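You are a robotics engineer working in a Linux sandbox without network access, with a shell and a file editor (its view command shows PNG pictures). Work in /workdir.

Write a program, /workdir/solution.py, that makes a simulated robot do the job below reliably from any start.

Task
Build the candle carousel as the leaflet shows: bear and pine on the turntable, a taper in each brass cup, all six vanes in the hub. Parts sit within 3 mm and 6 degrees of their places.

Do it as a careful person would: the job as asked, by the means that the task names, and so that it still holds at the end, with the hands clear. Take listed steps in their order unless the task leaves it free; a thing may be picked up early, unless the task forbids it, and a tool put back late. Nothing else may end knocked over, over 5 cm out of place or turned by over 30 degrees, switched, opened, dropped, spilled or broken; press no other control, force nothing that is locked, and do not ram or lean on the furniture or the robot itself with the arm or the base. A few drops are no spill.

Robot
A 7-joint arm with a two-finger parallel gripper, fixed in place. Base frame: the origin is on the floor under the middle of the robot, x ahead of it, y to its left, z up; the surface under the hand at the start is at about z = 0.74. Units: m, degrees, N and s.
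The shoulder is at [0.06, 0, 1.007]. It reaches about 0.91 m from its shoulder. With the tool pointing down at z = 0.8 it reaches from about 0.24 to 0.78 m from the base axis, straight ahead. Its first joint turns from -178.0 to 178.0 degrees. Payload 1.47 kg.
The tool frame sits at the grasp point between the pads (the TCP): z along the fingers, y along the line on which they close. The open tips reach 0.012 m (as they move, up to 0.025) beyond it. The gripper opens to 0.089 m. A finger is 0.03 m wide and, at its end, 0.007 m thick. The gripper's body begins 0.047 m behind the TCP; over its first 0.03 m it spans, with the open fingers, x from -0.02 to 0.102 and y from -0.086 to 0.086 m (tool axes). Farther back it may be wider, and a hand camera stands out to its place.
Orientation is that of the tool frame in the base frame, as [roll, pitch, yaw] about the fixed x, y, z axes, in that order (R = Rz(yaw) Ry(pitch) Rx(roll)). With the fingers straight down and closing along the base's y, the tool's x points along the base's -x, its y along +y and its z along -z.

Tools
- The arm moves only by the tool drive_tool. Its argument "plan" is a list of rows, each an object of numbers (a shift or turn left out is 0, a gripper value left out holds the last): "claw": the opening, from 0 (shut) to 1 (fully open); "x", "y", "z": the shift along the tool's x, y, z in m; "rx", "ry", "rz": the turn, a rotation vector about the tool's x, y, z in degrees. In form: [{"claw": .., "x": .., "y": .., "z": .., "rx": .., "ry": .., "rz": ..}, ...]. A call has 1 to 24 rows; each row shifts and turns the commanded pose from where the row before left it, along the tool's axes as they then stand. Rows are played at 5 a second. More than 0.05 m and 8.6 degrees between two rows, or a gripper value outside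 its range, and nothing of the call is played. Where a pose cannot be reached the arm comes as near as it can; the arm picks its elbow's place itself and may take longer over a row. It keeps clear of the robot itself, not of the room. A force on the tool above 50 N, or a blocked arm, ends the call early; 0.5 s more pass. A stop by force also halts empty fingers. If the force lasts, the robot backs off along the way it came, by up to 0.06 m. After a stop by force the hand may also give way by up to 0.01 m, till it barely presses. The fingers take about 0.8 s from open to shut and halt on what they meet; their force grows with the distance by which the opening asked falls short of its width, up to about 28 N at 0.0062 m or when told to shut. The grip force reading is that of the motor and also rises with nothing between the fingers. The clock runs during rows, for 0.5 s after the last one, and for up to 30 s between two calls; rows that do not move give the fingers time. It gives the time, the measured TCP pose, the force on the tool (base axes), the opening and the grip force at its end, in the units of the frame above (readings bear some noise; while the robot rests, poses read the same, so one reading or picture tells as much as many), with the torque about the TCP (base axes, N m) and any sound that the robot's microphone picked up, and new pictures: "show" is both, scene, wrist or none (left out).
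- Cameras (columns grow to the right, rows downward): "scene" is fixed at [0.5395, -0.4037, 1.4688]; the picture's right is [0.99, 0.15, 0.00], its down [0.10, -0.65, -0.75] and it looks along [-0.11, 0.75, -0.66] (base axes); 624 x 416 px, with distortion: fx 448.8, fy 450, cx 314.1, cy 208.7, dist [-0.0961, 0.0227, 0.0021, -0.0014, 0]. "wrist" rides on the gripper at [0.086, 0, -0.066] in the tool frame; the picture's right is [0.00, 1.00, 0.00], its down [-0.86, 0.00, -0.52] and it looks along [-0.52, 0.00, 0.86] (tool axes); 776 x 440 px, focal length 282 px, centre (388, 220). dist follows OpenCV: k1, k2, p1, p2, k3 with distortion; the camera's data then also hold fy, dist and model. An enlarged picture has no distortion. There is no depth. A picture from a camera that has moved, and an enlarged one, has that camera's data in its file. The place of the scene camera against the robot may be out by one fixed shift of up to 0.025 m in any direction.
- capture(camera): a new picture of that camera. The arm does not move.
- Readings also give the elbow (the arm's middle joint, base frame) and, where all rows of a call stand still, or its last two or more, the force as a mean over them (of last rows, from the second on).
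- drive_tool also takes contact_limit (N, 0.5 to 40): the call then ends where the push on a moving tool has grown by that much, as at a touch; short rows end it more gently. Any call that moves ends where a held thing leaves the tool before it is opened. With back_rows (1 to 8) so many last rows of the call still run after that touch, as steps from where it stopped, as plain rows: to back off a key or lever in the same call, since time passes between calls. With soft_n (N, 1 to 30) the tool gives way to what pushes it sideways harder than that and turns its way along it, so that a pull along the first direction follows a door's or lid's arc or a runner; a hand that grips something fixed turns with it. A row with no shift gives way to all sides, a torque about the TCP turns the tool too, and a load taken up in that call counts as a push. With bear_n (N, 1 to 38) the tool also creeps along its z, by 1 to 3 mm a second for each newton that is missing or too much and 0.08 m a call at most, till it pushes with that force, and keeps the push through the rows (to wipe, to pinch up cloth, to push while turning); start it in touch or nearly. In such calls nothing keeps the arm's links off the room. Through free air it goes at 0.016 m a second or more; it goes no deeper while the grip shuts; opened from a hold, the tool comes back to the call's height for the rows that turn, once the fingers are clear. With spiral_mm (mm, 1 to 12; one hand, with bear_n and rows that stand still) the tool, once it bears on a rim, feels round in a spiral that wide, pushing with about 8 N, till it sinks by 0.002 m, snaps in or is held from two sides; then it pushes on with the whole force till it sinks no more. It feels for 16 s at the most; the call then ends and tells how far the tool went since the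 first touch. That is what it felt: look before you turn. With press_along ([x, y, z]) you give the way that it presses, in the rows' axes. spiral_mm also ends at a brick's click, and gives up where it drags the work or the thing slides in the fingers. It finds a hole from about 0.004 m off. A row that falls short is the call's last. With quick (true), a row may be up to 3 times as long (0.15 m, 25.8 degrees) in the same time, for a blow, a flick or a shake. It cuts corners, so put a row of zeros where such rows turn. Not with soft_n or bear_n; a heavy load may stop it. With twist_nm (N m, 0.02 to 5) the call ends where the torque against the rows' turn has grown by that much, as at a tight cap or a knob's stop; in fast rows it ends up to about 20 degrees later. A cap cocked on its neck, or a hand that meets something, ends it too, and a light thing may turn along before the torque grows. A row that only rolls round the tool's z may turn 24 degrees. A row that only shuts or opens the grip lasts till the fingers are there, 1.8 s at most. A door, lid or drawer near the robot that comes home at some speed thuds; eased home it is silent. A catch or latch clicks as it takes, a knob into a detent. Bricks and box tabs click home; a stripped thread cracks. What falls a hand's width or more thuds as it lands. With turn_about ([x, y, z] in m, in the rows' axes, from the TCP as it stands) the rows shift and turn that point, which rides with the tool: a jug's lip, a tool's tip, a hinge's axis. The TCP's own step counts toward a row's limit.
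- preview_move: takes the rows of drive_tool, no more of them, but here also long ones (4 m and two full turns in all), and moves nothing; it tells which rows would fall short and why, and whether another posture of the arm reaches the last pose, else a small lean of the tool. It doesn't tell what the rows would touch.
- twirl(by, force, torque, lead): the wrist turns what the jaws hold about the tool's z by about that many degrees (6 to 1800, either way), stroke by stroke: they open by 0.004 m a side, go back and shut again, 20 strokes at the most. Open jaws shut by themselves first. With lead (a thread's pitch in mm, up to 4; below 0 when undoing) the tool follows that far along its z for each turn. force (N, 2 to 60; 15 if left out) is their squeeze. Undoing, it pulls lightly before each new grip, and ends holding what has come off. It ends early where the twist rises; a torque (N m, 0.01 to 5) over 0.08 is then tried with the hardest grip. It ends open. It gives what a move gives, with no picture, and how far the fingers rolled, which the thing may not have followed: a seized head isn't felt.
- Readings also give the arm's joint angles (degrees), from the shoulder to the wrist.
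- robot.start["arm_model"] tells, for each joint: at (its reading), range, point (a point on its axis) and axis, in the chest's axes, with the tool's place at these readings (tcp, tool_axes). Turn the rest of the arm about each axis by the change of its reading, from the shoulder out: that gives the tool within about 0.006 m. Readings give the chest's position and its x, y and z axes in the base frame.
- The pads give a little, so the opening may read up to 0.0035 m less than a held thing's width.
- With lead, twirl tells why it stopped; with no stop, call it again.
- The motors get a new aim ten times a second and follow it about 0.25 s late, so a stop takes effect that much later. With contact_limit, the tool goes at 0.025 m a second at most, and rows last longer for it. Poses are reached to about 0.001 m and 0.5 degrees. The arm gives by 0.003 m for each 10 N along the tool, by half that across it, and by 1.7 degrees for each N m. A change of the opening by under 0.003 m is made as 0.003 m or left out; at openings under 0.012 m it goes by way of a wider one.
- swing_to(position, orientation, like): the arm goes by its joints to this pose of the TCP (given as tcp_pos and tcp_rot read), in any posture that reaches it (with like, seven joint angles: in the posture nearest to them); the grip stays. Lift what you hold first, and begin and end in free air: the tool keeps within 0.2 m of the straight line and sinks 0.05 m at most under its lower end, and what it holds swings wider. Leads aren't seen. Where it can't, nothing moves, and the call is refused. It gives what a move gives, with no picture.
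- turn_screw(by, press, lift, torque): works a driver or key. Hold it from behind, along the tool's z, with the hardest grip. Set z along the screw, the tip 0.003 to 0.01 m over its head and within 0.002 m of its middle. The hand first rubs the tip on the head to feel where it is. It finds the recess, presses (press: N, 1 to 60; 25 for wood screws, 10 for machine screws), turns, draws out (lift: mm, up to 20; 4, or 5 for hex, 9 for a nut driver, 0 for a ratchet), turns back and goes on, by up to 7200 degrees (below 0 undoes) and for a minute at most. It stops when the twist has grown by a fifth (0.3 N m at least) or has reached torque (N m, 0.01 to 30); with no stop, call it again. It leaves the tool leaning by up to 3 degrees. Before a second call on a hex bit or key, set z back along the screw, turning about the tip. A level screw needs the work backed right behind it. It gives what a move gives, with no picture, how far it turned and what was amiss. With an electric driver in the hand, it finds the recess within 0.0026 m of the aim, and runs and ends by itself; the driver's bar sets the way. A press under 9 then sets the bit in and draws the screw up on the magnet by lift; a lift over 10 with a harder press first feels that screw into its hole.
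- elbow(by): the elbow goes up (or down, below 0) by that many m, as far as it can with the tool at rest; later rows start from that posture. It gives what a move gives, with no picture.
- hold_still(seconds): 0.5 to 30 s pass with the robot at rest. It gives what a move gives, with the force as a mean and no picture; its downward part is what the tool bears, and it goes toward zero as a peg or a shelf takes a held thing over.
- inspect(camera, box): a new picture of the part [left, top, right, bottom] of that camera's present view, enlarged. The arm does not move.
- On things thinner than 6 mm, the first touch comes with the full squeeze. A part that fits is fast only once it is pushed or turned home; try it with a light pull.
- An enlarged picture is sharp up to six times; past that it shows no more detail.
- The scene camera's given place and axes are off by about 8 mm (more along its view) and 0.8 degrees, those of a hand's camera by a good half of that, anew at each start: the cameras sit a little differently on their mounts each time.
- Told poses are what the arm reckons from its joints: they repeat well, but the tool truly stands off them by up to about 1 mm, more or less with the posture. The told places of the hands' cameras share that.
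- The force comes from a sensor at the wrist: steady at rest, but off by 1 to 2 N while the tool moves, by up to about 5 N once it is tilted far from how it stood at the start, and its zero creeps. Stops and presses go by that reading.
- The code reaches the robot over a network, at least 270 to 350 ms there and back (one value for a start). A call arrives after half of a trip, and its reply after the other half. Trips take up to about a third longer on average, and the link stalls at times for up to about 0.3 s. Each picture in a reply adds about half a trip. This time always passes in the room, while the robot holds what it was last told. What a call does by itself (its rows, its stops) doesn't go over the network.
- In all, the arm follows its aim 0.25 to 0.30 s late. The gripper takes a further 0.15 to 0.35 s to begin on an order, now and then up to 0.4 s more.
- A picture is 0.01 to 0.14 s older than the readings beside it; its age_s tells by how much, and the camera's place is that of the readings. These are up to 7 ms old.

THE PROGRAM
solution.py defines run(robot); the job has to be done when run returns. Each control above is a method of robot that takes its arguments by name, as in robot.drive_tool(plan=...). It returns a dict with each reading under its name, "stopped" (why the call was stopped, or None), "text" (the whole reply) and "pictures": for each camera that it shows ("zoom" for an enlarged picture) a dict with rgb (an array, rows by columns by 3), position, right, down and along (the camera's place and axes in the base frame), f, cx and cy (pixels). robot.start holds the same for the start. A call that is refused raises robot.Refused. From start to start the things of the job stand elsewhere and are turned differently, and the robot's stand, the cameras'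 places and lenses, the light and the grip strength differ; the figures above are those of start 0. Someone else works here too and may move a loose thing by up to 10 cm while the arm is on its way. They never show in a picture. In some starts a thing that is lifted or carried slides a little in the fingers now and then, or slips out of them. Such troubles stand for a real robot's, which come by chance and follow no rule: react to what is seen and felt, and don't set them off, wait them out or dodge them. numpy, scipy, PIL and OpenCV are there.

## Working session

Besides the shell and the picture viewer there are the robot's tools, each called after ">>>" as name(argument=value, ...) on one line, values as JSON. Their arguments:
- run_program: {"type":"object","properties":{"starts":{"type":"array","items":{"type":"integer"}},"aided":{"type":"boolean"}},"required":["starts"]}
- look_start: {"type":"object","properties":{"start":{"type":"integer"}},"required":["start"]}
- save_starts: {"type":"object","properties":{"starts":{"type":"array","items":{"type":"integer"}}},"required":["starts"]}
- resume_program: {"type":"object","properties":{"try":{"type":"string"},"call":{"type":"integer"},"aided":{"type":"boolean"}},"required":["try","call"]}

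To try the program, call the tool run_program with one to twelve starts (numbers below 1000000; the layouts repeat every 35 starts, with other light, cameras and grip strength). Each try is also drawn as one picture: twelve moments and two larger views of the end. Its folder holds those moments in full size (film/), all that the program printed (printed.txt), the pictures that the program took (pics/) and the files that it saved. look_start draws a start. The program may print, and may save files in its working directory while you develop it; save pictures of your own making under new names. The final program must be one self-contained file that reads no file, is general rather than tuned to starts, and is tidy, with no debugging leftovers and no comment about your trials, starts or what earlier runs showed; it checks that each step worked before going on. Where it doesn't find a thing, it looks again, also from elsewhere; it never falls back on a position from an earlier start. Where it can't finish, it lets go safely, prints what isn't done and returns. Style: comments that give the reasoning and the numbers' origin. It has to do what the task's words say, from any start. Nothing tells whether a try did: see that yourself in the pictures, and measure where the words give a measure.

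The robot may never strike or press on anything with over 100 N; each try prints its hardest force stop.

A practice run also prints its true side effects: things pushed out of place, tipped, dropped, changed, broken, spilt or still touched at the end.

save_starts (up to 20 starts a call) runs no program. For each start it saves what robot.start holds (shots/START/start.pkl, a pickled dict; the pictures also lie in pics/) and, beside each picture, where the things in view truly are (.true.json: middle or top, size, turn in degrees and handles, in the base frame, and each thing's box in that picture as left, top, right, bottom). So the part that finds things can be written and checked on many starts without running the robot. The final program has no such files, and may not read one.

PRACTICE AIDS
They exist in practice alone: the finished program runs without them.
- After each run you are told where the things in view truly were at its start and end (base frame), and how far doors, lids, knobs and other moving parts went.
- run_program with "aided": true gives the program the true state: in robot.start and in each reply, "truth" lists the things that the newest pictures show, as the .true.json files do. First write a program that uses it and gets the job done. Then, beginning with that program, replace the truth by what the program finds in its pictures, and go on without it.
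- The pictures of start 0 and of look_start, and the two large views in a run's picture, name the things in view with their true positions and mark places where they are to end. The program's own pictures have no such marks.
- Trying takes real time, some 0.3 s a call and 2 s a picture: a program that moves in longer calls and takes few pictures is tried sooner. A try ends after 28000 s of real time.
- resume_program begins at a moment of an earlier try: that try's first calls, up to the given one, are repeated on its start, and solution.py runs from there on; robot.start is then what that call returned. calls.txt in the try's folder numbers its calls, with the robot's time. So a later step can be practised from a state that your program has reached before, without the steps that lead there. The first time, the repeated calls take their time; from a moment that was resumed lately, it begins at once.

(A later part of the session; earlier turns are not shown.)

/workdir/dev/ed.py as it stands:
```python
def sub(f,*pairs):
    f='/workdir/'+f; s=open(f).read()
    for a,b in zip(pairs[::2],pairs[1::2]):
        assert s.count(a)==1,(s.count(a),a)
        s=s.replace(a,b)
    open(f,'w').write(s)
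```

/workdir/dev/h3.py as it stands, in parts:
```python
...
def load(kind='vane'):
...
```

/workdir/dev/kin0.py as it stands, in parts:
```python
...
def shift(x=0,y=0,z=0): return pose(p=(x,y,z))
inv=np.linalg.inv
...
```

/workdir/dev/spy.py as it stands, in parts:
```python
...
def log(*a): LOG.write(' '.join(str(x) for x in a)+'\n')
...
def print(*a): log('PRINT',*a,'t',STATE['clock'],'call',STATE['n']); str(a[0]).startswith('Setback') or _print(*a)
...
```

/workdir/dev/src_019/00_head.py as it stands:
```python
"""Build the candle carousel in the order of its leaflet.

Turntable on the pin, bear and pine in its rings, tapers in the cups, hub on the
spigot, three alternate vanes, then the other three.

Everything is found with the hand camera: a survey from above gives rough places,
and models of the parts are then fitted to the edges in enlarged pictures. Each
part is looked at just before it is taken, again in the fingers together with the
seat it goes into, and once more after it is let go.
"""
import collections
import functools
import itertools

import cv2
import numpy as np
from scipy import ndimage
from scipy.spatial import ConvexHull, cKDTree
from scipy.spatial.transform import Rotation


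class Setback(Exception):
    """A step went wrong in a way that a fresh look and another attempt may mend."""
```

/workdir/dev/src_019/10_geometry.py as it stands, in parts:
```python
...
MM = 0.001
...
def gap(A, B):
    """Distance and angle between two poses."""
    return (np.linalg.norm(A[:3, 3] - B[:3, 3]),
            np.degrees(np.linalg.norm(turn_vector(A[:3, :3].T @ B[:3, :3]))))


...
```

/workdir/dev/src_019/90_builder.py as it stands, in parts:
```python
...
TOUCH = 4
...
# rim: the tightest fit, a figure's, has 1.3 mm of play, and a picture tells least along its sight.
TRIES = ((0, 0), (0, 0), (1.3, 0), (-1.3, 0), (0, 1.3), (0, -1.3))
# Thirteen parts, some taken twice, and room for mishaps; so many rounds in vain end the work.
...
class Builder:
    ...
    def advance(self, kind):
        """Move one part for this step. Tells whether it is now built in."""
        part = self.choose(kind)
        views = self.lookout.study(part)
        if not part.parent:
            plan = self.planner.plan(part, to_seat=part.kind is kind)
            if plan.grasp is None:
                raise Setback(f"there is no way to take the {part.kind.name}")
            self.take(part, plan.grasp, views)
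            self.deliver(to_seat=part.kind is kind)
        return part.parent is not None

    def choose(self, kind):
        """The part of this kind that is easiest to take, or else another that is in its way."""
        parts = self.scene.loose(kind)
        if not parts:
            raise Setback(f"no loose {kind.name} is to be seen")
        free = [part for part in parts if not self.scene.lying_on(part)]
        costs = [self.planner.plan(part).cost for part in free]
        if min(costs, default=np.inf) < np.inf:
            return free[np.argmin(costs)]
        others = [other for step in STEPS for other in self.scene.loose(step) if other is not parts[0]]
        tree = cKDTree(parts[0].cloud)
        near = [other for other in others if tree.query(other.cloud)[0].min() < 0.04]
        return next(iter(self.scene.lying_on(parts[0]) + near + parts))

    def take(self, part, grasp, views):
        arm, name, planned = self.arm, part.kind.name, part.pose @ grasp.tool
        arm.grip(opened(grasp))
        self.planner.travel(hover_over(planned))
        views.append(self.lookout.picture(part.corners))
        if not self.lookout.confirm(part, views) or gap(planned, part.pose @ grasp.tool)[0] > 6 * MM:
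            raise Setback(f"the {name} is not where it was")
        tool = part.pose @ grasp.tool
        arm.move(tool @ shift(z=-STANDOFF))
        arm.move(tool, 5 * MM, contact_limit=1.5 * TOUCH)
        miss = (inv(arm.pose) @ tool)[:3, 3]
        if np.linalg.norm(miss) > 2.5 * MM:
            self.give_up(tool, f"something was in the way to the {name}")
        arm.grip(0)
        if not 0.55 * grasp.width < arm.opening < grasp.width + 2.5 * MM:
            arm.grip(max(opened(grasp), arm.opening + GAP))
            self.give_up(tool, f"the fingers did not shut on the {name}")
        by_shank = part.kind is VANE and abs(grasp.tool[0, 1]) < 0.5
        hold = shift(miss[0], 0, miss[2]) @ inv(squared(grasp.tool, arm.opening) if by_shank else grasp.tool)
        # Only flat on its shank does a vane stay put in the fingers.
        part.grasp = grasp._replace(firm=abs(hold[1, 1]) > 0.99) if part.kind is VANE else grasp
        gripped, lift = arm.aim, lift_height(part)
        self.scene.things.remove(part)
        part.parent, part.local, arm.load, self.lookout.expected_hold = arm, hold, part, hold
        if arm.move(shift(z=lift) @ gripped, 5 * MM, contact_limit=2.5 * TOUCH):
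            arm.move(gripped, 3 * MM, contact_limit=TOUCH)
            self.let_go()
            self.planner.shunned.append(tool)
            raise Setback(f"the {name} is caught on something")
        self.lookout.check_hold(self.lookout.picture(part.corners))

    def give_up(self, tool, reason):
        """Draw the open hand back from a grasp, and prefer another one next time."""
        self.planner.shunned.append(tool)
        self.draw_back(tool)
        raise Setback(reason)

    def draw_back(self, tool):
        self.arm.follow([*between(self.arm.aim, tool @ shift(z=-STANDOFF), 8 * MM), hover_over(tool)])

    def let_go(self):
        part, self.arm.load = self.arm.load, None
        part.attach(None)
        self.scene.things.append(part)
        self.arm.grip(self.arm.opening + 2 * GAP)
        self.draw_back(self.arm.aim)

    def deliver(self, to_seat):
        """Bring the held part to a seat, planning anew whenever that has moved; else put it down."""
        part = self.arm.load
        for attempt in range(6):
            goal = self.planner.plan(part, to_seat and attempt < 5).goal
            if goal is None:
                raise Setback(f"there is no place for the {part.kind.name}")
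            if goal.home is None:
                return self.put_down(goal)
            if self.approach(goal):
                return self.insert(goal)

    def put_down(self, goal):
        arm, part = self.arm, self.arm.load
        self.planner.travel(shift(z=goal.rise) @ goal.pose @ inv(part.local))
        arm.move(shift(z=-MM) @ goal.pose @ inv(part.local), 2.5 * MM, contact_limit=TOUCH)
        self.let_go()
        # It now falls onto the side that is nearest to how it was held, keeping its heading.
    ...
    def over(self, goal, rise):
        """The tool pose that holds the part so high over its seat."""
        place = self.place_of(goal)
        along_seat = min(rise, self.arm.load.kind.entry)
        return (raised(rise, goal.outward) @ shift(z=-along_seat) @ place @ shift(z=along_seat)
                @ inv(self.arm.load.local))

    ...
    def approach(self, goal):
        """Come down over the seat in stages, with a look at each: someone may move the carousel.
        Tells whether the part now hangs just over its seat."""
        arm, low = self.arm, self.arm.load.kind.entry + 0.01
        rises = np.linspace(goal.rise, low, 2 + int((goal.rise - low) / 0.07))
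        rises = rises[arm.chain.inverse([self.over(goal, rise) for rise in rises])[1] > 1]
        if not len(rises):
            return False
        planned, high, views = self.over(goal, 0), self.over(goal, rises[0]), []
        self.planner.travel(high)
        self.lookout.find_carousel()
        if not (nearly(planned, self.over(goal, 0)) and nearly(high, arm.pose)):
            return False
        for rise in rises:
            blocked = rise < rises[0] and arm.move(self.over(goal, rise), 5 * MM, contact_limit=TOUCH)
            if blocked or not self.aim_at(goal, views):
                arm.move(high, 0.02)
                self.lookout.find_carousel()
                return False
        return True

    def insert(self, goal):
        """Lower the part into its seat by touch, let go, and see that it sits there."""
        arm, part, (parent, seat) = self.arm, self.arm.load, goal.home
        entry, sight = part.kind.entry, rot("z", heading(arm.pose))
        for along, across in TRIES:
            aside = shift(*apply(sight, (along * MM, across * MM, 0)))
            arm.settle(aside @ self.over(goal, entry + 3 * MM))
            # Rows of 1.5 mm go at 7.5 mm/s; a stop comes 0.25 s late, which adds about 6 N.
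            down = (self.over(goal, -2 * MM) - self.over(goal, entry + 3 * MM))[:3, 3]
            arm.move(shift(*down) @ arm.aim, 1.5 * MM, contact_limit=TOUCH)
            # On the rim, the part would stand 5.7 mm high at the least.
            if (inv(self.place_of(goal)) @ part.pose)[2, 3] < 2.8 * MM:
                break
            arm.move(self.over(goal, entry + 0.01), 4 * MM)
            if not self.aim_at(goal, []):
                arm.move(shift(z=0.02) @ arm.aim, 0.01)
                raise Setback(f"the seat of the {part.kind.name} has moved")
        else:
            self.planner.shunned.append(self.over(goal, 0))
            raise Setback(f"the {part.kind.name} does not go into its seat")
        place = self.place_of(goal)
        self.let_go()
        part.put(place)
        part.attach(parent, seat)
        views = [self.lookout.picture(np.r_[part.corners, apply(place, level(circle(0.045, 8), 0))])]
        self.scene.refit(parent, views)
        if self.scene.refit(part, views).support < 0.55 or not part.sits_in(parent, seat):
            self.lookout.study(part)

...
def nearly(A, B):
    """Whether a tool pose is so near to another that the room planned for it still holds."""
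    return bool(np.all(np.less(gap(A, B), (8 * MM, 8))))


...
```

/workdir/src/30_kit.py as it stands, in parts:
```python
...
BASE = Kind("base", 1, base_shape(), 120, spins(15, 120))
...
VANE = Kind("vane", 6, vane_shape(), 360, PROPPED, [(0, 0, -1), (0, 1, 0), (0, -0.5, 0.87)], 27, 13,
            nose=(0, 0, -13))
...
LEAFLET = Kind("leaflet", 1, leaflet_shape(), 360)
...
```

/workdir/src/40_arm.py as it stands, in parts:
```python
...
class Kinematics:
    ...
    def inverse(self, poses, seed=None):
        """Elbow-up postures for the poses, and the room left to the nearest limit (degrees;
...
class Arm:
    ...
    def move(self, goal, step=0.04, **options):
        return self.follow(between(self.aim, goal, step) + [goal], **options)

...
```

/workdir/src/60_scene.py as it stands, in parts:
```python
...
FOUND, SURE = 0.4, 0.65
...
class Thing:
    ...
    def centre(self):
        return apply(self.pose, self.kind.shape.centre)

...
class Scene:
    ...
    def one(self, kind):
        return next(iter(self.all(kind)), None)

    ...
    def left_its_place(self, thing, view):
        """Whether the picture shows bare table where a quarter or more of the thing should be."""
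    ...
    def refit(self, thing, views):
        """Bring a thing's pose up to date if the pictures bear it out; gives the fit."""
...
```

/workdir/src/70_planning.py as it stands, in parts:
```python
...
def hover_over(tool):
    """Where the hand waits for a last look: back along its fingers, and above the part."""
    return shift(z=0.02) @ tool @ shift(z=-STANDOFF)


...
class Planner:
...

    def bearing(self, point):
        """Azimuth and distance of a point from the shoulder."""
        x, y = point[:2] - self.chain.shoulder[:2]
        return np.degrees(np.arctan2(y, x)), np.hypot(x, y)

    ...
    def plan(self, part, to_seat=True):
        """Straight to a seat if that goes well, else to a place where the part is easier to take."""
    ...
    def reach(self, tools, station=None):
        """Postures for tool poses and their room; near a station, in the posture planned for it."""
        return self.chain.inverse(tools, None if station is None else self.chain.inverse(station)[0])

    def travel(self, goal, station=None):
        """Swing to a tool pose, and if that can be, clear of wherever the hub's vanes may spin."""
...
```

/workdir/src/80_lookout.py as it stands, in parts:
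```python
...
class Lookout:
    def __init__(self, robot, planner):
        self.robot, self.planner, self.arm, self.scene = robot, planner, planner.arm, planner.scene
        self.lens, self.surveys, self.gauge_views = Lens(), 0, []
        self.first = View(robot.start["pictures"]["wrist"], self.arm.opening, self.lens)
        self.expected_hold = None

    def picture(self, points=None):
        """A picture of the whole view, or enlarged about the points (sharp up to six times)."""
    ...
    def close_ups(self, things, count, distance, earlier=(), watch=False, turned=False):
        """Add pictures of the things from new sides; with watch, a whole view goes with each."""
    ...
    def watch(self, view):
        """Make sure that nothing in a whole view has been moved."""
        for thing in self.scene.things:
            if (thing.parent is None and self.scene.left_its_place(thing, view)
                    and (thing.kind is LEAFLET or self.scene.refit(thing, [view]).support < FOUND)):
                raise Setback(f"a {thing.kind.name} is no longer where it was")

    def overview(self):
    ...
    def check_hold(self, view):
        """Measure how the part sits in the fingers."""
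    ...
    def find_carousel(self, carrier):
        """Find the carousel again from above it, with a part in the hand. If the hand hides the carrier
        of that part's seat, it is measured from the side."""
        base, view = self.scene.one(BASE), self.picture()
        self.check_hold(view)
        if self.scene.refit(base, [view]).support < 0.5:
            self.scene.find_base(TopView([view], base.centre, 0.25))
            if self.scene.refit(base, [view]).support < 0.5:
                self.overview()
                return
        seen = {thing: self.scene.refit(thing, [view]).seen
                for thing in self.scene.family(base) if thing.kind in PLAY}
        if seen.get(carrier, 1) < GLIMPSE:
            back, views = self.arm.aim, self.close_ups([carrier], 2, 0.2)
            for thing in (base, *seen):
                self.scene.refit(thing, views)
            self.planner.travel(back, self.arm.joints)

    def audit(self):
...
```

```bash
cd /workdir && cat dev/spy.py dev/t6.py dev/t9.py dev/lib.py dev/ed.py dev/py dev/build.sh dev/sm.sh dev/lg.sh dev/ov.py
```

```text
# ---- development logging ----
import pickle, traceback, time, sys
np.set_printoptions(precision=1,suppress=True,linewidth=200)
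LOG=open('log.txt','w',buffering=1); STATE=dict(n=0,clock=0,truth=[],shots=[],depth=0)
def log(*a): LOG.write(' '.join(str(x) for x in a)+'\n')
def eul(T): return Rotation.from_matrix(T[:3,:3]).as_euler('xyz',degrees=True)
def ps(T): return f"{(T[:3,3]*1e3).round(1).tolist()} {eul(T).round(1).tolist()}"
TN={'vane':'carousel vane','candle block':'block','vane holder':'holder'}
def versus(kind,T):
    c=apply(T,kind.shape.centre if kind is not TAPER else (0,0,.0425)); t=[t for t in STATE['truth'] if TN.get(kind.name,kind.name) in t['name']]
    if not t: return ''
    t=min(t,key=lambda t:np.linalg.norm(c-t['centre']))
    return f"TRUTH d{(c-t['centre'])*1e3} yaw {wrap(heading(T)-t['yaw'],kind.period or 1):.0f} tilt {lean(T):.0f}/{t['tilt']}"
class Spy:
    def __init__(s,robot): s.robot=robot; s.start=robot.start; s.Refused=robot.Refused
    def __getattr__(s,name):
        def call(**kw):
            STATE['n']+=1; n=STATE['n']
            try: r=getattr(s.robot,name)(**kw)
            except s.Refused as e:
                log(f'      #{n} {name} REFUSED {e}'); raise
            if r.get('truth'): STATE['truth']=r['truth']
            if 'tcp_pos' in r:
                STATE['clock']=r['clock']
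                log(f"      #{n} {name[:5]} t{r['clock']} n{len(kw.get('plan',[]))} {r['tcp_pos']} {r['tcp_rot']} w{r['width']} F{r['wrist_force']} q{[round(x) for x in r['joint angles']]} {r['text'][:r['text'].find('clock')][:200]!r}"+(f" SOUND {r['text'][r['text'].find('sound'):][:80]!r}" if 'sound' in r['text'] else ''))
            else: log(f"      #{n} {name} {kw.get('box')}")
            return r
        return call
def trace(cls,name,before=None,after=None):
    f=getattr(cls,name)
    def g(self,*a,**k):
        t0=time.process_time(); x=before(self,*a,**k) if before else None
        r=f(self,*a,**k)
        if after: after(self,r,x,time.process_time()-t0,*a,**k)
        return r
    setattr(cls,name,g)
def dump(): pickle.dump(STATE['shots'],open('shots.pkl','wb'))
def snapshot(self,v,x,dt,*a,**k):
    L=self.arm.load
    STATE['shots'].append(dict(n=STATE['n'],tool=v.tool,opening=self.arm.opening,lens=self.lens.correction,hue=self.lens.table_hue,told=v.told,f=v.f,centre=v.centre,outline=self.scene.outline,strangers=self.scene.strangers,
        things=[(t.kind.name,t.pose,t.parent is not None) for t in self.scene.things],load=L and (L.kind.name,L.local,self.expected_hold),truth=STATE['truth'],joints=self.arm.joints))
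trace(Lookout,'picture',after=snapshot)
def refitted(self,F,T0,dt,thing,views):
    log(f"    refit {thing.kind.name} s{F.support:.2f} seen{F.seen:.1f}/{len(views)} moved {(F.pose-T0)[:3,3]*1e3} {gap(F.pose,T0)[1]:.1f}deg",
        f"misfit {thing.misfit(thing.parent.pose@thing.seat)[0]*1e3:.1f}mm {thing.misfit(thing.parent.pose@thing.seat)[1]:.1f}deg" if thing.parent else '',versus(thing.kind,F.pose),f'{dt:.1f}s')
trace(Scene,'refit',lambda s,t,v:t.pose,refitted)
trace(Scene,'reconsider',after=lambda s,F,x,dt,t,f,top:log(f"  reconsider {t.kind.name} {f.support:.2f}->{F.support:.2f} {versus(t.kind,F.pose)} {dt:.0f}s"))
trace(Scene,'search',lambda s,*a:len(s.things),lambda s,r,n,dt,kind,top,e:log(f"    search {kind.name} effort{e} +{len(s.things)-n} {dt:.0f}s",[ps(t.pose) for t in s.things[n:]]))
def held(self,r,x,dt,view):
    L=self.arm.load; F=fit(L.kind.shape,L.pose,[type('V',(View,),{'__init__':lambda s:s.__dict__.update(view.__dict__,own=view.own[:1])})()],reaches=(),others=self.scene.bodies())
    D=L.local@inv(x); log(f"    hold {L.kind.name} s{F.support:.2f} seen{F.seen:.2f} vs expected {ps(D)} {'SLID' if x is not self.expected_hold else ''} {versus(L.kind,L.pose)}")
trace(Lookout,'check_hold',lambda s,v:s.expected_hold,held)
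def planned(self,P,x,dt,part,*a,**k):
    log(f"    plan {part.kind.name} cost {P.cost:.1f} {dt:.1f}s",*(() if P.grasp is None else (f"grasp {ps(P.grasp.tool)} w{P.grasp.width*1e3:.1f}",'seat' if P.goal.home else 'TABLE',ps(P.goal.pose))))
trace(Planner,'plan',after=planned)
trace(Lookout,'calibrate',after=lambda s,r,x,dt,v:log('  calibrated',ps(s.lens.correction),s.scene.one(BASE) and versus(BASE,s.scene.one(BASE).pose)))
trace(Lookout,'calibrate_near',after=lambda s,r,x,dt:log('  calibrated near',ps(s.lens.correction)))
trace(Lookout,'survey',lambda s:log('SURVEY t',STATE['clock']),lambda s,r,x,dt:(dump(),log(f'  surveyed {dt:.0f}s missing',[k.name for k in s.scene.missing()],'strangers',len(s.scene.strangers)//10)))
trace(Lookout,'audit',lambda s:log('  AUDIT'))
trace(Lookout,'find_carousel',lambda s:log('  find_carousel'))
trace(Lookout,'study',lambda s,t:log('  study',t.kind.name,ps(t.pose)))
trace(Builder,'advance',lambda s,k:log('STEP',k.name,'t',STATE['clock'],'call',STATE['n']),lambda s,r,x,dt,k:(dump(),log('  built' if r else '  NOT built',f'{dt:.0f}s cpu')))
for _n in ('take','approach','insert','put_down'): trace(Builder,_n,lambda s,*a,_n=_n:log('  '+_n))
def went(self,r,x,dt,goal,step=0,**k):
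    if step==1.5*MM: log(f"  lowered: touched {r} short {(self.pose-goal)[:3,3]*1e3}")
trace(Arm,'move',after=went)
trace(Arm,'settle',after=lambda s,r,x,dt,g:log(f"    settled {(s.pose-g)[:3,3]*1e3} {gap(s.pose,g)[1]:.1f}deg"))
_print=print
def print(*a): log('PRINT',*a,'t',STATE['clock'],'call',STATE['n']); str(a[0]).startswith('Setback') or _print(*a)
_run=run
def run(robot):
    try: _run(Spy(robot))
    except Exception: log(traceback.format_exc()); _print('CRASH',traceback.format_exc()[-300:])
    dump()
# offline planner test: scenes from truth files
from lib import *
class FakeRobot:
    def __init__(s,start): s.start=start
def from_truth(s):
    tr={}
    for f in glob.glob(f'/workdir/shots/{s}/pics/*.true.json'):
        d=json.load(open(f))
        for t in (d if isinstance(d,list) else d['things']): tr[t['name'],tuple(t['centre'])]=t
    S=Scene()
    for k in KINDS:
        for t in tr.values():
            if NAMES[k.name] not in t['name'] or (k is TAPER and 'block' in t['name']): continue
            R=rot('z',t['yaw'])
            if k is VANE:
                if abs(t['tilt']-5)<=1: R=R@rot('y',5)
                elif abs(t['tilt']-33)<=1: R=R@pose(k.rests[0][:3,:3]); R=rot('z',t['yaw']-heading(R))@R
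                else: continue
            c=k.shape.centre if k is not TAPER else np.array((0,0,.0425))
            T=shift(*(t['centre']-apply(R,c)))@R
            if k is LEAFLET: T[2,3]=TABLE
            S.things.append(Thing(k,T))
    S.outline=ConvexHull(np.vstack([t.corners[:,:2] for t in S.things])).equations-(0,0,.05)
    return S
if __name__=='__main__':
  for s in map(int,sys.argv[1:]):
    st=pickle.load(open(f'/workdir/shots/{s}/start.pkl','rb')); st.setdefault('stopped',None)
    arm=Arm(FakeRobot(st)); S=from_truth(s); P=Planner(arm,S); out=[]; t0=time.time()
    b=S.one(BASE)
    for kind in STEPS:
        for part in S.loose(kind):
            if not S.open_seats(kind): continue
            t1=time.time(); p=P.plan(part)
            if p.grasp is None: out.append(f'{kind.name[:3]}:NONE'); g=P.seat_goals(kind)[0]
            else:
                g=p.goal; tool=part.pose@p.grasp.tool
                out.append(f"{kind.name[:3]}:{p.cost:.1f}{'' if g.home else 'R'}/{180-lean(tool):.0f}°"+(f'[{time.time()-t1:.0f}s]' if time.time()-t1>4 else ''))
                if not g.home: g=P.seat_goals(kind)[0]
            part.put(g.pose); part.attach(*g.home)
    print(s,f'base r{P.bearing(b.centre)[1]:.2f}',' '.join(out),f'{time.time()-t0:.0f}s',flush=True)
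# planner on fallen parts: t9.py layout kind rest trials
from t6 import *
K={k.name:k for k in KINDS}
def setup(s,kind):
    st=pickle.load(open(f'/workdir/shots/{s}/start.pkl','rb')); st.setdefault('stopped',None)
    arm=Arm(FakeRobot(st)); S=from_truth(s); P=Planner(arm,S)
    for k in STEPS:
        if k is kind: break
        for part in S.loose(k):
            g=min(P.seat_goals(k),key=lambda g:g.cost); part.put(g.pose); part.attach(*g.home)
    return S,P
rng=np.random.default_rng(1)
for a in sys.argv[2:]:
  name,rest=a.split(':'); kind=K[name]; out=[]
  for s in map(int,sys.argv[1].split(',')):
    S,P=setup(s,kind); part=S.loose(kind)[0]; t0=time.time()
    while True:
        az,r=rng.uniform(-10,95),rng.uniform(.35,.75); p=apply(rot('z',az),(r,0,0))[:2]+(.06,0)
        T=shift(*p,TABLE)@rot('z',rng.uniform(0,360))@kind.rests[int(rest)]
        if beyond(S.outline,p)<-0.03 and Space(S,part).tree.query(apply(T,kind.shape.cloud))[0].min()>0.015: break
    part.put(T); way=[]
    for i in range(5):
        pl=P.plan(part)
        if pl.grasp is None: way.append('NONE'); break
        way.append(f"{pl.cost:.0f}({180-lean(part.pose@pl.grasp.tool):.0f}>{180-lean(pl.goal.pose@pl.grasp.tool):.0f})")
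        if pl.goal.home: break
        part.put(pl.goal.pose); j=max(range(len(kind.rests)),key=lambda j:kind.rests[j][2,:3]@part.pose[2,:3]); rs=kind.rests[j]; way[-1]+=f'R{j}'
        rs=rot("z", heading(part.pose @ inv(rs))) @ rs
        part.put(shift(*(part.centre - apply(rs, part.kind.shape.centre))[:2], TABLE) @ rs)
    out.append(f'r{r:.2f} '+' '.join(way)+f' [{time.time()-t0:.0f}s]')
  print(a,' ; '.join(out),flush=True)
import glob,os
_src=''.join(open(f).read() for f in sorted(glob.glob('/workdir/src/*.py')))
open('/workdir/dev/_all.py','w').write(_src)
exec(compile(_src,'/workdir/dev/_all.py','exec'))
import pickle,time,sys,json
sys.path.insert(0,'/workdir/dev')
from show import mont
np.set_printoptions(precision=1,suppress=True,linewidth=170)
def overlay(v,bodies,im=None,others=()):
    im=v.rgb[:,:,::-1].copy() if im is None else im
    for sh,T in bodies:
        e=Edges(sh,T,v,0.001,others)
        if e.count:
            for p,s in zip(e.pixels,e.outline): cv2.circle(im,(int(p[0]*16),int(p[1]*16)),12,(255,0,255) if s else (255,255,0),-1,cv2.LINE_AA,4)
    return im
def eul(T): return Rotation.from_matrix(T[:3,:3]).as_euler('xyz',degrees=True)
NAMES={'base':'base','turntable':'turntable','bear':'bear','pine':'pine','taper':'taper','hub':'hub','vane':'carousel vane','candle block':'block','vane holder':'holder','leaflet':'leaflet'}
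def versus(kind,T,tr):
    P=apply(T,kind.shape.corners); c=apply(T,kind.shape.centre if kind is not LEAFLET else (0,0,.133))
    t=[t for t in tr if NAMES[kind.name] in t['name']]
    if not t: return 'no truth'
    t=min(t,key=lambda t:np.linalg.norm(c[:2]-t['centre'][:2]))
    return f"d{(c-t['centre'])*1e3} yaw {wrap(heading(T)-t['yaw'],kind.period or 1):.0f} tilt {lean(T):.0f}/{t['tilt']}"
def sub(f,*pairs):
    f='/workdir/'+f; s=open(f).read()
    for a,b in zip(pairs[::2],pairs[1::2]):
        assert s.count(a)==1,(s.count(a),a)
        s=s.replace(a,b)
    open(f,'w').write(s)
#!/bin/sh
cd /workdir/dev; PYTHONPATH=/workdir/dev:$PYTHONPATH exec python3 "$@"
#!/bin/sh
# dev/build.sh [extra files...]  -> solution.py (no argument: final)
cd /workdir; cat src/*.py "$@" > solution.py; python3 -m py_compile solution.py && wc -l solution.py
#!/bin/sh
# sm.sh NNN : one summary per try of that batch
for d in /workdir/runs/$1_*; do f=$d/log.txt
echo "${d##*_start}: ins $(grep -c '^  insert' $f) low $(grep -c lowered $f) relays $(grep -c '^  put_down' $f) $(grep -E 'PRINT|Traceback' $f | sed -e 's/PRINT //; s/Setback: //; s/ t [0-9.]* call /@/; s/the //g' | head -${2:-7} | tr '\n' ';')"
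done
#!/bin/sh
# lg.sh run from_regex to_regex : condensed log
grep -v '^      #' /workdir/runs/$1/log.txt | sed -n "/${2:-.}/,/${3:-ZZZZ}/p" | sed -e 's/  */ /g' -e 's/\[ /[/g' -e 's/ 0\.[0-9]s$//' -e 's/-0\.0\([],]\)/0\1/g' -e 's/\.0\([],]\)/\1/g' -e 's/vs expected//' -e 's/TRUTH/T/' -e 's/, /,/g' | cut -c1-${W:-150}
# ov.py run cols n1 n2 ... -> v.jpg overlay of the program's model on its pictures
from lib import *
K={k.name:k for k in KINDS}
def shots(run):
    A=pickle.load(open(f'/workdir/runs/{run}/shots.pkl','rb')); files=sorted(glob.glob(f'/workdir/runs/{run}/pics/*_zoom.png'),key=lambda f:int(os.path.basename(f).split('_')[0]))
    for s,f in zip(A[::-1],files[::-1]): s['file']=f
    return {s['n']:s for s in A}
def view_of(run,s):
    lens=Lens(); lens.correction=s['lens']; lens.table_hue=s['hue']; T=s['told']
    rgb=cv2.imread(s['file'])[:,:,::-1].copy()
    return View(dict(rgb=rgb,f=s['f'],cx=s['centre'][0]+.5,cy=s['centre'][1]+.5,right=T[:3,0],down=T[:3,1],along=T[:3,2],position=T[:3,3]),s['opening'],lens)
def scene_of(s):
    S=Scene(); S.things=[Thing(K[n],T) for n,T,_ in s['things']]; S.outline=s['outline']; S.strangers=s['strangers']; return S
if __name__=='__main__':
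    run=sys.argv[1]; A=shots(run); ims=[]; cols=int(sys.argv[2])
    for n in sys.argv[3:]:
        raw=n.endswith('r'); s=A[int(n.strip('r'))]; v=view_of(run,s); B=scene_of(s).bodies()
        if s['load']: B.append((K[s['load'][0]].shape,v.tool@s['load'][2]))
        im=v.rgb[:,:,::-1].copy()
        if not raw:
            for b in B: overlay(v,[b],im,[x for x in B if x is not b])
        ims.append(im if cols<=2 else cv2.resize(im,None,fx=2/cols,fy=2/cols,interpolation=cv2.INTER_AREA))
    mont(ims,cols,'v.jpg')
```

```bash
cd /workdir && ls runs && dev/sm.sh 019 2>&1 | head -100
```

```text
002_start1
004_start0
005_start0
006_start0
008_start0
009_start0
010_start0
010_start12
010_start16
010_start2
010_start22
010_start28
010_start30
010_start33
010_start4
010_start5
010_start7
010_start9
011_start33
012_start0
013_start33
014_start33
015_start12
015_start16
015_start2
015_start22
015_start30
015_start4
015_start5
015_start7
015_start9
016_start2
017_start0
017_start2
018_start105
018_start45
018_start47
018_start51
018_start63
019_start106
019_start109
019_start110
019_start112
019_start114
019_start117
019_start121
019_start127
019_start135
106: ins 13 low 13 relays 1 The carousel is built.@511;
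109: ins 14 low 28 relays 2 vane does not go into its seat.@504;seat of vane has moved.@680;bear is not where it was.@730;hub is not where it was.@774;a vane is no longer where it was.@815;a vane is no longer where it was.@856;a vane is no longer where it was.@899;
110: ins 1 low 1 relays 1 turntable slipped out of fingers.@62;place is out of reach.@158;place is out of reach.@193;place is out of reach.@230;place is out of reach.@266;place is out of reach.@301;place is out of reach.@338;
112: ins 11 low 14 relays 12 Not built in: vane.@719;
114: ins 12 low 19 relays 1 there is no free way for arm.@532;there is no free way for arm.@581;there is no free way for arm.@629;there is no free way for arm.@678;there is no free way for arm.@727;there is no free way for arm.@775;there is no free way for arm.@824;
117: ins 8 low 8 relays 3 arm fell short: force on tool passed its limit at 75 N (readings are from after stop); commanded pose is now measured one.@119;a vane is no longer where it was.@412;a vane is no longer where it was.@442;a vane is no longer where it was.@474;a vane is no longer where it was.@505;a vane is no longer where it was.@534;a vane is no longer where it was.@566;
121: ins 13 low 14 relays 4 a turntable is no longer where it was.@48;a vane holder is no longer where it was.@692;The carousel is built.@848;
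127: ins 13 low 13 relays 3 bear slipped out of fingers.@131;The carousel is built.@640;
135: ins 11 low 11 relays 13 Not built in: vane.@719;
```

```bash
cd /workdir && W=170 dev/lg.sh 019_start117 | awk '/call 412/{f=1} f' | head -60; echo ....; W=170 dev/lg.sh 019_start117 | grep -B25 'call 412' | head -40
```

```text
PRINT Setback: a vane is no longer where it was. t 821.7 call 412
SURVEY t 827.5
 AUDIT
 refit base s0.66 seen2.2/3 moved [0.2 0.1 -0. ] 0.1deg T d[0.3 -0.3 0.6] yaw -0 tilt 0/0
 refit turntable s0.79 seen1.5/3 moved [0.3 -0.1 0.2] 0.5deg misfit 0.5mm 0.1deg T d[0.7 0.3 0.8] yaw 0 tilt 0/0
 refit bear s0.56 seen1.5/3 moved [-0.6 -0.4 -0.1] 0.9deg misfit 0.7mm 0.6deg T d[0.3 -0.2 0.4] yaw -0 tilt 0/0
 refit pine s0.37 seen1.2/3 moved [-0.3 -0. -0.4] 1.1deg misfit 0.3mm 0.4deg T d[0.2 0.3 -0.3] yaw -0 tilt 0/0
 study pine [462.4,368.1,774.2] [-0.1,0.4,38.4]
 refit vane s0.01 seen0.8/1 moved [-0.4 -0.3 0.1] 1.3deg T d[-83.5 13.4 1.3] yaw 13 tilt 33/33
PRINT Setback: a vane is no longer where it was. t 869.8 call 442
SURVEY t 873.5
 AUDIT
 refit base s0.66 seen2.2/3 moved [-0.1 0.1 0. ] 0.1deg T d[0.2 -0.3 0.6] yaw -0 tilt 0/0
 refit turntable s0.76 seen1.6/3 moved [-0. -0. -0.] 0.2deg misfit 0.5mm 0.1deg T d[0.6 0.2 0.8] yaw 0 tilt 0/0
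 refit bear s0.56 seen1.5/3 moved [0. -0. -0.] 0.1deg misfit 0.7mm 0.7deg T d[0.2 -0.3 0.4] yaw -0 tilt 0/0
 refit pine s0.38 seen1.2/3 moved [-0.4 -0.1 -0.4] 1.1deg misfit 0.3mm 0.4deg T d[0.1 0.2 -0.2] yaw -1 tilt 0/0
 study pine [462.4,368.1,774.2] [-0.1,0.4,38.3]
 refit vane s0.01 seen0.8/1 moved [0.4 0.3 -0.2] 0.8deg T d[-82.9 13.5 0.5] yaw 13 tilt 33/33
PRINT Setback: a vane is no longer where it was. t 916.8 call 474
SURVEY t 921.2
 AUDIT
 refit base s0.67 seen2.2/3 moved [0. 0.2 0. ] 0.1deg T d[0.3 -0.3 0.6] yaw -0 tilt 0/0
 refit turntable s0.78 seen1.6/3 moved [0.1 0. 0.1] 0.3deg misfit 0.6mm 0.1deg T d[0.7 0.2 1. ] yaw 0 tilt 0/0
 refit bear s0.57 seen1.5/3 moved [-0.2 -0.1 0. ] 0.2deg misfit 0.9mm 0.9deg T d[0.3 -0.3 0.6] yaw -0 tilt 0/0
 refit pine s0.37 seen1.2/3 moved [-0.2 0. -0.5] 1.1deg misfit 0.3mm 0.4deg T d[0.3 0.2 -0.2] yaw -0 tilt 0/0
 study pine [462.3,368.1,774.4] [-0.1,0.3,38.6]
 refit vane s0.01 seen0.8/1 moved [0.2 0.1 -0.1] 0.5deg T d[-83.5 12.8 0.4] yaw 12 tilt 33/33
PRINT Setback: a vane is no longer where it was. t 965.8 call 505
SURVEY t 969.6
 AUDIT
 refit base s0.68 seen2.2/3 moved [0.3 0.3 -0. ] 0.1deg T d[0.3 -0.2 0.6] yaw -0 tilt 0/0
 refit turntable s0.79 seen1.6/3 moved [0. -0. -0.1] 0.0deg misfit 0.6mm 0.1deg T d[0.7 0.3 0.8] yaw 0 tilt 0/0
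 refit bear s0.54 seen1.5/3 moved [0. -0.1 -0.1] 0.1deg misfit 0.9mm 0.8deg T d[0.4 -0.2 0.3] yaw -0 tilt 0/0
 refit pine s0.36 seen1.2/3 moved [-0.2 0.2 -0.4] 1.1deg misfit 0.3mm 0.4deg T d[0.3 0.4 -0.3] yaw -0 tilt 0/0
 study pine [462.4,368.2,774.2] [-0.1,0.3,38.5]
 refit vane s0.01 seen0.8/1 moved [-0.1 0. 0. ] 0.9deg T d[-83.4 13.3 1. ] yaw 13 tilt 33/33
PRINT Setback: a vane is no longer where it was. t 1009.5 call 534
SURVEY t 1013.9
 AUDIT
 refit base s0.67 seen2.2/3 moved [0.1 0.3 -0. ] 0.1deg T d[0.4 -0.3 0.6] yaw -0 tilt 0/0
 refit turntable s0.79 seen1.6/3 moved [-0. 0. -0.] 0.0deg misfit 0.5mm 0.1deg T d[0.7 0.2 0.8] yaw 0 tilt 0/0
 refit bear s0.54 seen1.5/3 moved [-0. -0.1 0. ] 0.2deg misfit 1.0mm 0.9deg T d[0.4 -0.3 0.4] yaw -0 tilt 0/0
 refit pine s0.36 seen1.2/3 moved [-0.4 0.1 -0.4] 1.0deg misfit 0.3mm 0.4deg T d[0.3 0.3 -0.3] yaw -0 tilt 0/0
 study pine [462.4,368.1,774.2] [-0.1,0.3,38.5]
 refit vane s0.01 seen0.8/1 moved [-0.2 -0.5 -0. ] 0.8deg T d[-83.6 12.7 0.8] yaw 13 tilt 33/33
PRINT Setback: a vane is no longer where it was. t 1058.9 call 566
SURVEY t 1063.5
 AUDIT
 refit base s0.67 seen2.2/3 moved [-0.2 0.2 -0. ] 0.1deg T d[0.2 -0.3 0.6] yaw -0 tilt 0/0
 refit turntable s0.79 seen1.6/3 moved [0. 0. 0.] 0.1deg misfit 0.5mm 0.1deg T d[0.6 0.2 0.8] yaw 0 tilt 0/0
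 refit bear s0.54 seen1.5/3 moved [0. 0. -0.] 0.1deg misfit 0.9mm 0.8deg T d[0.3 -0.4 0.3] yaw -0 tilt 0/0
 refit pine s0.34 seen1.2/3 moved [-0.4 0.1 -0.3] 1.0deg misfit 0.3mm 0.4deg T d[0.1 0.2 -0.2] yaw -1 tilt 0/0
 study pine [462.4,368.1,774.2] [-0.1,0.4,38.5]
 refit vane s0.01 seen0.8/1 moved [-0.1 -0.3 -0. ] 0.9deg T d[-83.7 12.6 0.2] yaw 12 tilt 33/33
PRINT Setback: a vane is no longer where it was. t 1107.9 call 597
SURVEY t 1111.5
 AUDIT
 refit base s0.67 seen2.2/3 moved [0.5 0.1 0. ] 0.1deg T d[0.3 -0.1 0.6] yaw -0 tilt 0/0
 refit turntable s0.77 seen1.5/3 moved [-0.1 0. -0. ] 0.1deg misfit 0.5mm 0.2deg T d[0.7 0.4 0.8] yaw 0 tilt 0/0
 refit bear s0.56 seen1.4/3 moved [-0.1 0. 0. ] 0.3deg misfit 1.0mm 1.1deg T d[0.3 -0.1 0.3] yaw -1 tilt 0/0
....
 plan vane cost 0.4 0.1s grasp [20.6,0,29.5] [-180,-0.1,-179.8] w7.9 seat [505.9,340,920.9] [0.2,-0.1,8]
 approach
 find_carousel
 hold vane s0.70 seen0.48  [0,0.1,-0.1] [-0.1,-0.4,0] T d[0.3 0.7 -0.1] yaw 0 tilt 1/0
 refit base s0.78 seen0.5/1 moved [0.1 0.7 -0.1] 0.1deg T d[0.5 0.1 0.4] yaw -0 tilt 0/0
 refit turntable s0.75 seen0.4/1 moved [-0.3 -0.3 0. ] 0.8deg misfit 0.3mm 0.0deg T d[0.5 0.8 0.4] yaw 2 tilt 0/0
 refit hub s0.73 seen1.0/1 moved [0. -0.2 0.1] 1.0deg misfit 0.3mm 0.4deg T d[0.8 0.6 -0.1] yaw -0 tilt 0/0
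 hold vane s0.71 seen0.48  [0,0,-0.3] [-0.1,-0.2,0] T d[0.3 -0.4 -0. ] yaw 0 tilt 0/0
 refit hub s0.74 seen1.0/1 moved [0. -0.1 0. ] 0.0deg misfit 0.4mm 0.4deg T d[0.9 0.6 -0.1] yaw -0 tilt 0/0
 hold vane s0.67 seen0.48  [0,0,-0.3] [0,-0.2,0.1] T d[-0.1 -0.2 0.9] yaw 0 tilt 0/1
 refit hub s0.75 seen2.0/2 moved [-0. 0.1 -0. ] 0.2deg misfit 0.4mm 0.6deg T d[0.9 0.7 -0.1] yaw -0 tilt 1/0
 insert
 settled [0.1 0.3 -0.1] 0.2deg
 lowered: touched False short [0.1 0.2 2.2]
 refit hub s0.66 seen0.9/1 moved [-0.5 -0.4 1.1] 4.5deg misfit 1.1mm 5.1deg T d[1.1 0.4 -0.1] yaw 0 tilt 5/5
 refit vane s0.77 seen0.7/1 moved [0. -0. -0.2] 3.3deg misfit 0.2mm 3.3deg T d[0.5 0.6 0.3] yaw 0 tilt 8/9
 built 24s cpu
STEP vane t 803.8 call 409
 plan vane cost 10.3 3.8s grasp [17,-8.6,25.4] [155.8,7.3,176.7] w12.0 TABLE [88.7,500.7,752.5] [-32,8.7,-2.5]
 plan vane cost 1.8 2.0s grasp [17.4,-3.4,29.9] [171.9,-7.9,-178.9] w9.4 seat [480.8,319.7,922.7] [-4.5,-2.3,-111.8]
 plan vane cost 1.2 1.3s grasp [20,0,30.3] [-180,0,-180] w7.8 seat [480.8,319.7,922.7] [-4.5,-2.3,-111.8]
 plan vane cost 1.7 1.7s grasp [20,-3.4,30.1] [172,0,-180] w9.4 seat [476.1,352.5,922.8] [4.3,-2.7,128]
 plan vane cost 19.3 3.9s grasp [29,-22,6] [-90,0,20] w12.0 TABLE [113.7,455.9,752.1] [-55.9,-4.1,56.5]
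 study vane [341.6,417.8,764.5] [0.3,5,135.4]
 refit vane s0.05 seen0.9/1 moved [-5.4 -11.5 -19.2] 179.9deg T d[-85.2 16.3 1.1] yaw 33 tilt 143/33
PRINT Setback: a vane is no longer where it was. t 821.7 call 412
```

```bash
cd /workdir/dev && ./py - <<'EOF'
from ed import sub
sub('src/00_head.py','import collections\n','import collections\nimport contextlib\n')
sub('src/70_planning.py','''    def bearing(self, point):''','''    @contextlib.contextmanager
    def attempt(self, tool):
        """If what is done at this tool pose meets a setback, later plans prefer other poses."""
        try:
            yield
        except Setback:
            self.shunned.append(tool)
            raise

    def bearing(self, point):''')
sub('src/80_lookout.py','''        self.expected_hold = None
''','''        self.expected_hold, self.alarms = None, []
''','''        """Make sure that nothing in a whole view has been moved."""
        for thing in self.scene.things:
            if (thing.parent is None and self.scene.left_its_place(thing, view)
                    and (thing.kind is LEAFLET or self.scene.refit(thing, [view]).support < FOUND)):
                raise Setback(f"a {thing.kind.name} is no longer where it was")
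''','''        """Make sure that nothing in a whole view has been moved. An alarm that a survey has since
        shown to be false is not raised again."""
        for thing in self.scene.things:
            if (thing.parent is None and not any(gap(T, thing.pose)[0] < 3 * MM for T in self.alarms)
                    and self.scene.left_its_place(thing, view)
                    and (thing.kind is LEAFLET or self.scene.refit(thing, [view]).support < FOUND)):
                self.alarms.append(thing.pose)
                raise Setback(f"a {thing.kind.name} is no longer where it was")
''','''            back, views = self.arm.aim, self.close_ups([carrier], 2, 0.2)
            for thing in (base, *seen):
                self.scene.refit(thing, views)
            self.planner.travel(back, self.arm.joints)
''','''            views = self.close_ups([carrier], 2, 0.2)
            for thing in (base, *seen):
                self.scene.refit(thing, views)
''')
sub('src/90_builder.py','''TRIES = ((0, 0), (0, 0), (1.3, 0), (-1.3, 0), (0, 1.3), (0, -1.3))''','''TRIES = ((0, 0), (0, 0), (1.3, 0), (-1.3, 0), (0, 1.3), (0, -1.3), (2.6, 0), (-2.6, 0))''',
'''            self.take(part, plan.grasp, views)
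            self.deliver(to_seat=part.kind is kind)
        return''','''            tool = part.pose @ plan.grasp.tool
            with self.planner.attempt(tool):
                self.take(part, plan.grasp, views)
                self.deliver(to_seat=part.kind is kind)
            if plan.goal.home and not part.parent:
                self.planner.shunned.append(tool)
        return''',
'''        costs = [self.planner.plan(part).cost for part in free]
''','''        # Within 0.25 m of the carousel's axis the first vanes would come to hang over the hand's way,
        # so what lies there goes first.
        axis = self.scene.one(BASE).centre[:2]
        costs = [self.planner.plan(part).cost
                 + 100 * min(np.linalg.norm(part.centre[:2] - axis), 0.25) * (kind is VANE) for part in free]
''',
'''self.planner.travel(hover_over(planned))''','''self.planner.travel(hover_over(planned), planned)''',
'''        # Only flat on its shank does a vane stay put in the fingers.
        part.grasp = grasp._replace(firm=abs(hold[1, 1]) > 0.99) if part.kind is VANE else grasp
''','',
'''            self.let_go()
            self.planner.shunned.append(tool)
''','''            self.let_go()
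''',
'''        self.lookout.check_hold(self.lookout.picture(part.corners))

    def give_up(self, tool, reason):
        """Draw the open hand back from a grasp, and prefer another one next time."""
        self.planner.shunned.append(tool)
        self.draw_back(tool)
        raise Setback(reason)
''','''        self.lookout.check_hold(self.lookout.picture(part.corners))
        # A vane only stays put in the fingers within about 11 degrees of flat on its shank.
        part.firm = abs(part.local[1, 1]) > 0.98 if part.kind is VANE else grasp.firm
''',
'''            self.give_up(tool, f"something was in the way to the {name}")
''','''            self.draw_back(tool)
            raise Setback(f"something was in the way to the {name}")
''',
'''            self.give_up(tool, f"the fingers did not shut on the {name}")
''','''            self.draw_back(tool)
            raise Setback(f"the fingers did not shut on the {name}")
''',
'''        part.parent, part.local, arm.load, self.lookout.expected_hold = arm, hold, part, hold
''','''        part.parent, part.local, part.firm = arm, hold, False
        arm.load, self.lookout.expected_hold = part, hold
''',
'''            if goal.home is None:
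                return self.put_down(goal)
            if self.approach(goal):
                return self.insert(goal)

    def put_down(self, goal):
        arm, part = self.arm, self.arm.load
        self.planner.travel(shift(z=goal.rise) @ goal.pose @ inv(part.local))
        arm.move(shift(z=-MM) @ goal.pose @ inv(part.local), 2.5 * MM, contact_limit=TOUCH)
''','''            tool = goal.pose @ inv(part.local)
            with self.planner.attempt(tool):
                if goal.home is None:
                    return self.put_down(tool, goal.rise)
                if self.approach(goal):
                    return self.insert(goal)
            if nearly(tool, self.over(goal, 0)):
                self.planner.shunned.append(tool)

    def put_down(self, tool, rise):
        part = self.arm.load
        self.planner.travel(shift(z=rise) @ tool, tool)
        self.arm.move(shift(z=-MM) @ tool, 2.5 * MM, contact_limit=TOUCH)
''',
'''        arm, low = self.arm, self.arm.load.kind.entry + 0.01
        rises = np.linspace(goal.rise, low, 2 + int((goal.rise - low) / 0.07))
        rises = rises[arm.chain.inverse([self.over(goal, rise) for rise in rises])[1] > 1]
        if not len(rises):
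            return False
        planned, high, views = self.over(goal, 0), self.over(goal, rises[0]), []
        self.planner.travel(high)
        self.lookout.find_carousel()
        if not (nearly(planned, self.over(goal, 0)) and nearly(high, arm.pose)):
            return False
''','''        arm, low, planned = self.arm, self.arm.load.kind.entry + 0.01, self.over(goal, 0)
        rises = np.linspace(goal.rise, low, 2 + int((goal.rise - low) / 0.07))
        rises = rises[self.planner.reach([self.over(goal, rise) for rise in rises], planned)[1] > 1]
        if not len(rises):
            return False
        high, views = self.over(goal, rises[0]), []
        self.planner.travel(high, planned)
        self.lookout.find_carousel(goal.home[0])
        if not nearly(planned, self.over(goal, 0)):
            return False
        if not nearly(high, arm.pose):
            self.planner.travel(high, planned)
''',
'''                self.lookout.find_carousel()
                return False''','''                self.lookout.find_carousel(goal.home[0])
                return False''',
'''            self.planner.shunned.append(self.over(goal, 0))
            raise Setback(f"the {part.kind.name} does not go''','''            raise Setback(f"the {part.kind.name} does not go''')
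sub('dev/spy.py',"lambda s:log('  find_carousel')","lambda s,c:log('  find_carousel')")
EOF
sed -n 1,200p ../src/90_builder.py | grep -n "attempt\|shunned"; cat kin0.py | head -5; python3 - <<'EOF'
import pickle
s=pickle.load(open('/workdir/shots/4/start.pkl','rb'))
for k,v in s.items():
    if k!='pictures': print(k,str(v)[:700])
EOF
```

```text
70:            with self.planner.attempt(tool):
74:                self.planner.shunned.append(tool)
141:        for attempt in range(6):
142:            goal = self.planner.plan(part, to_seat and attempt < 5).goal
146:            with self.planner.attempt(tool):
152:                self.planner.shunned.append(tool)
import numpy as np, cv2, pickle, json, time
from scipy.spatial.transform import Rotation
def turn(v): return Rotation.from_rotvec(v).as_matrix()
def pose(R=np.eye(3), p=(0,0,0)):
    T=np.eye(4); T[:3,:3]=R; T[:3,3]=p; return T
stopped None
text clock: 0.0
tcp_pos: [0.4538, -0.2815, 1.0074]
tcp_rot: [179.9, 0.1, 179.9]
wrist_force: [0.0, 0.0, 0.0]
torque: [0.0, 0.0, 0.0]
width: 0.0889
grasp_force: 0.3
joint angles: [-32.3, 1.4, -3.3, 108.7, 0.2, 69.9, 144.4]
elbow: [0.1092, -0.0341, 1.2989]
chest position: [0.0001, 0.0001, 1.007]
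chest axes: [[1.0, -0.0002, 0.0], [0.0002, 1.0, 0.0], [0.0, 0.0, 1.0]]
clock 0.0
tcp_pos [0.4538, -0.2815, 1.0074]
tcp_rot [179.9, 0.1, 179.9]
wrist_force [0.0, 0.0, 0.0]
torque [0.0, 0.0, 0.0]
width 0.0889
grasp_force 0.3
joint angles [-32.3, 1.4, -3.3, 108.7, 0.2, 69.9, 144.4]
elbow [0.1092, -0.0341, 1.2989]
chest position [0.0001, 0.0001, 1.007]
chest axes [[1.0, -0.0002, 0.0], [0.0002, 1.0, 0.0], [0.0, 0.0, 1.0]]
arm_model {'at': [-32.28, 1.39, -3.34, 108.67, 0.22, 69.92, 144.39], 'range': [[-175.0, 175.0], [-116.0, 118.0], [-175.0, 175.0], [-3.0, 181.0], [-175.0, 175.0], [-95.0, 178.0], [-175.0, 175.0]], 'point': [[0.06, 0.0, 0.0], [0.06, 0.0, 0.0], [0.066, -0.0038, 0.2929], [0.1087, -0.0344, 0.2916], [0.3918, -0.2373, 0.247], [0.3918, -0.2373, 0.247], [0.4536, -0.2815, 0.15]], 'axis': [[0.0, 0.0, 1.0], [0.534, 0.8455, 0.0], [0.0205, -0.0129, 0.9997], [0.5824, 0.8129, -0.0014], [0.7633, -0.5475, -0.343], [0.5835, 0.8121, 0.0023], [0.0016, 0.0016, -1.0]], 'slides': [False, False, False, False, False, False, False], 'tcp': [0.4539, -0.2812, 0.0002], 'tool_axes': [[-1.0, 0.0016, -0.0016], [0.0016, 1.0, 0.0016], 
```

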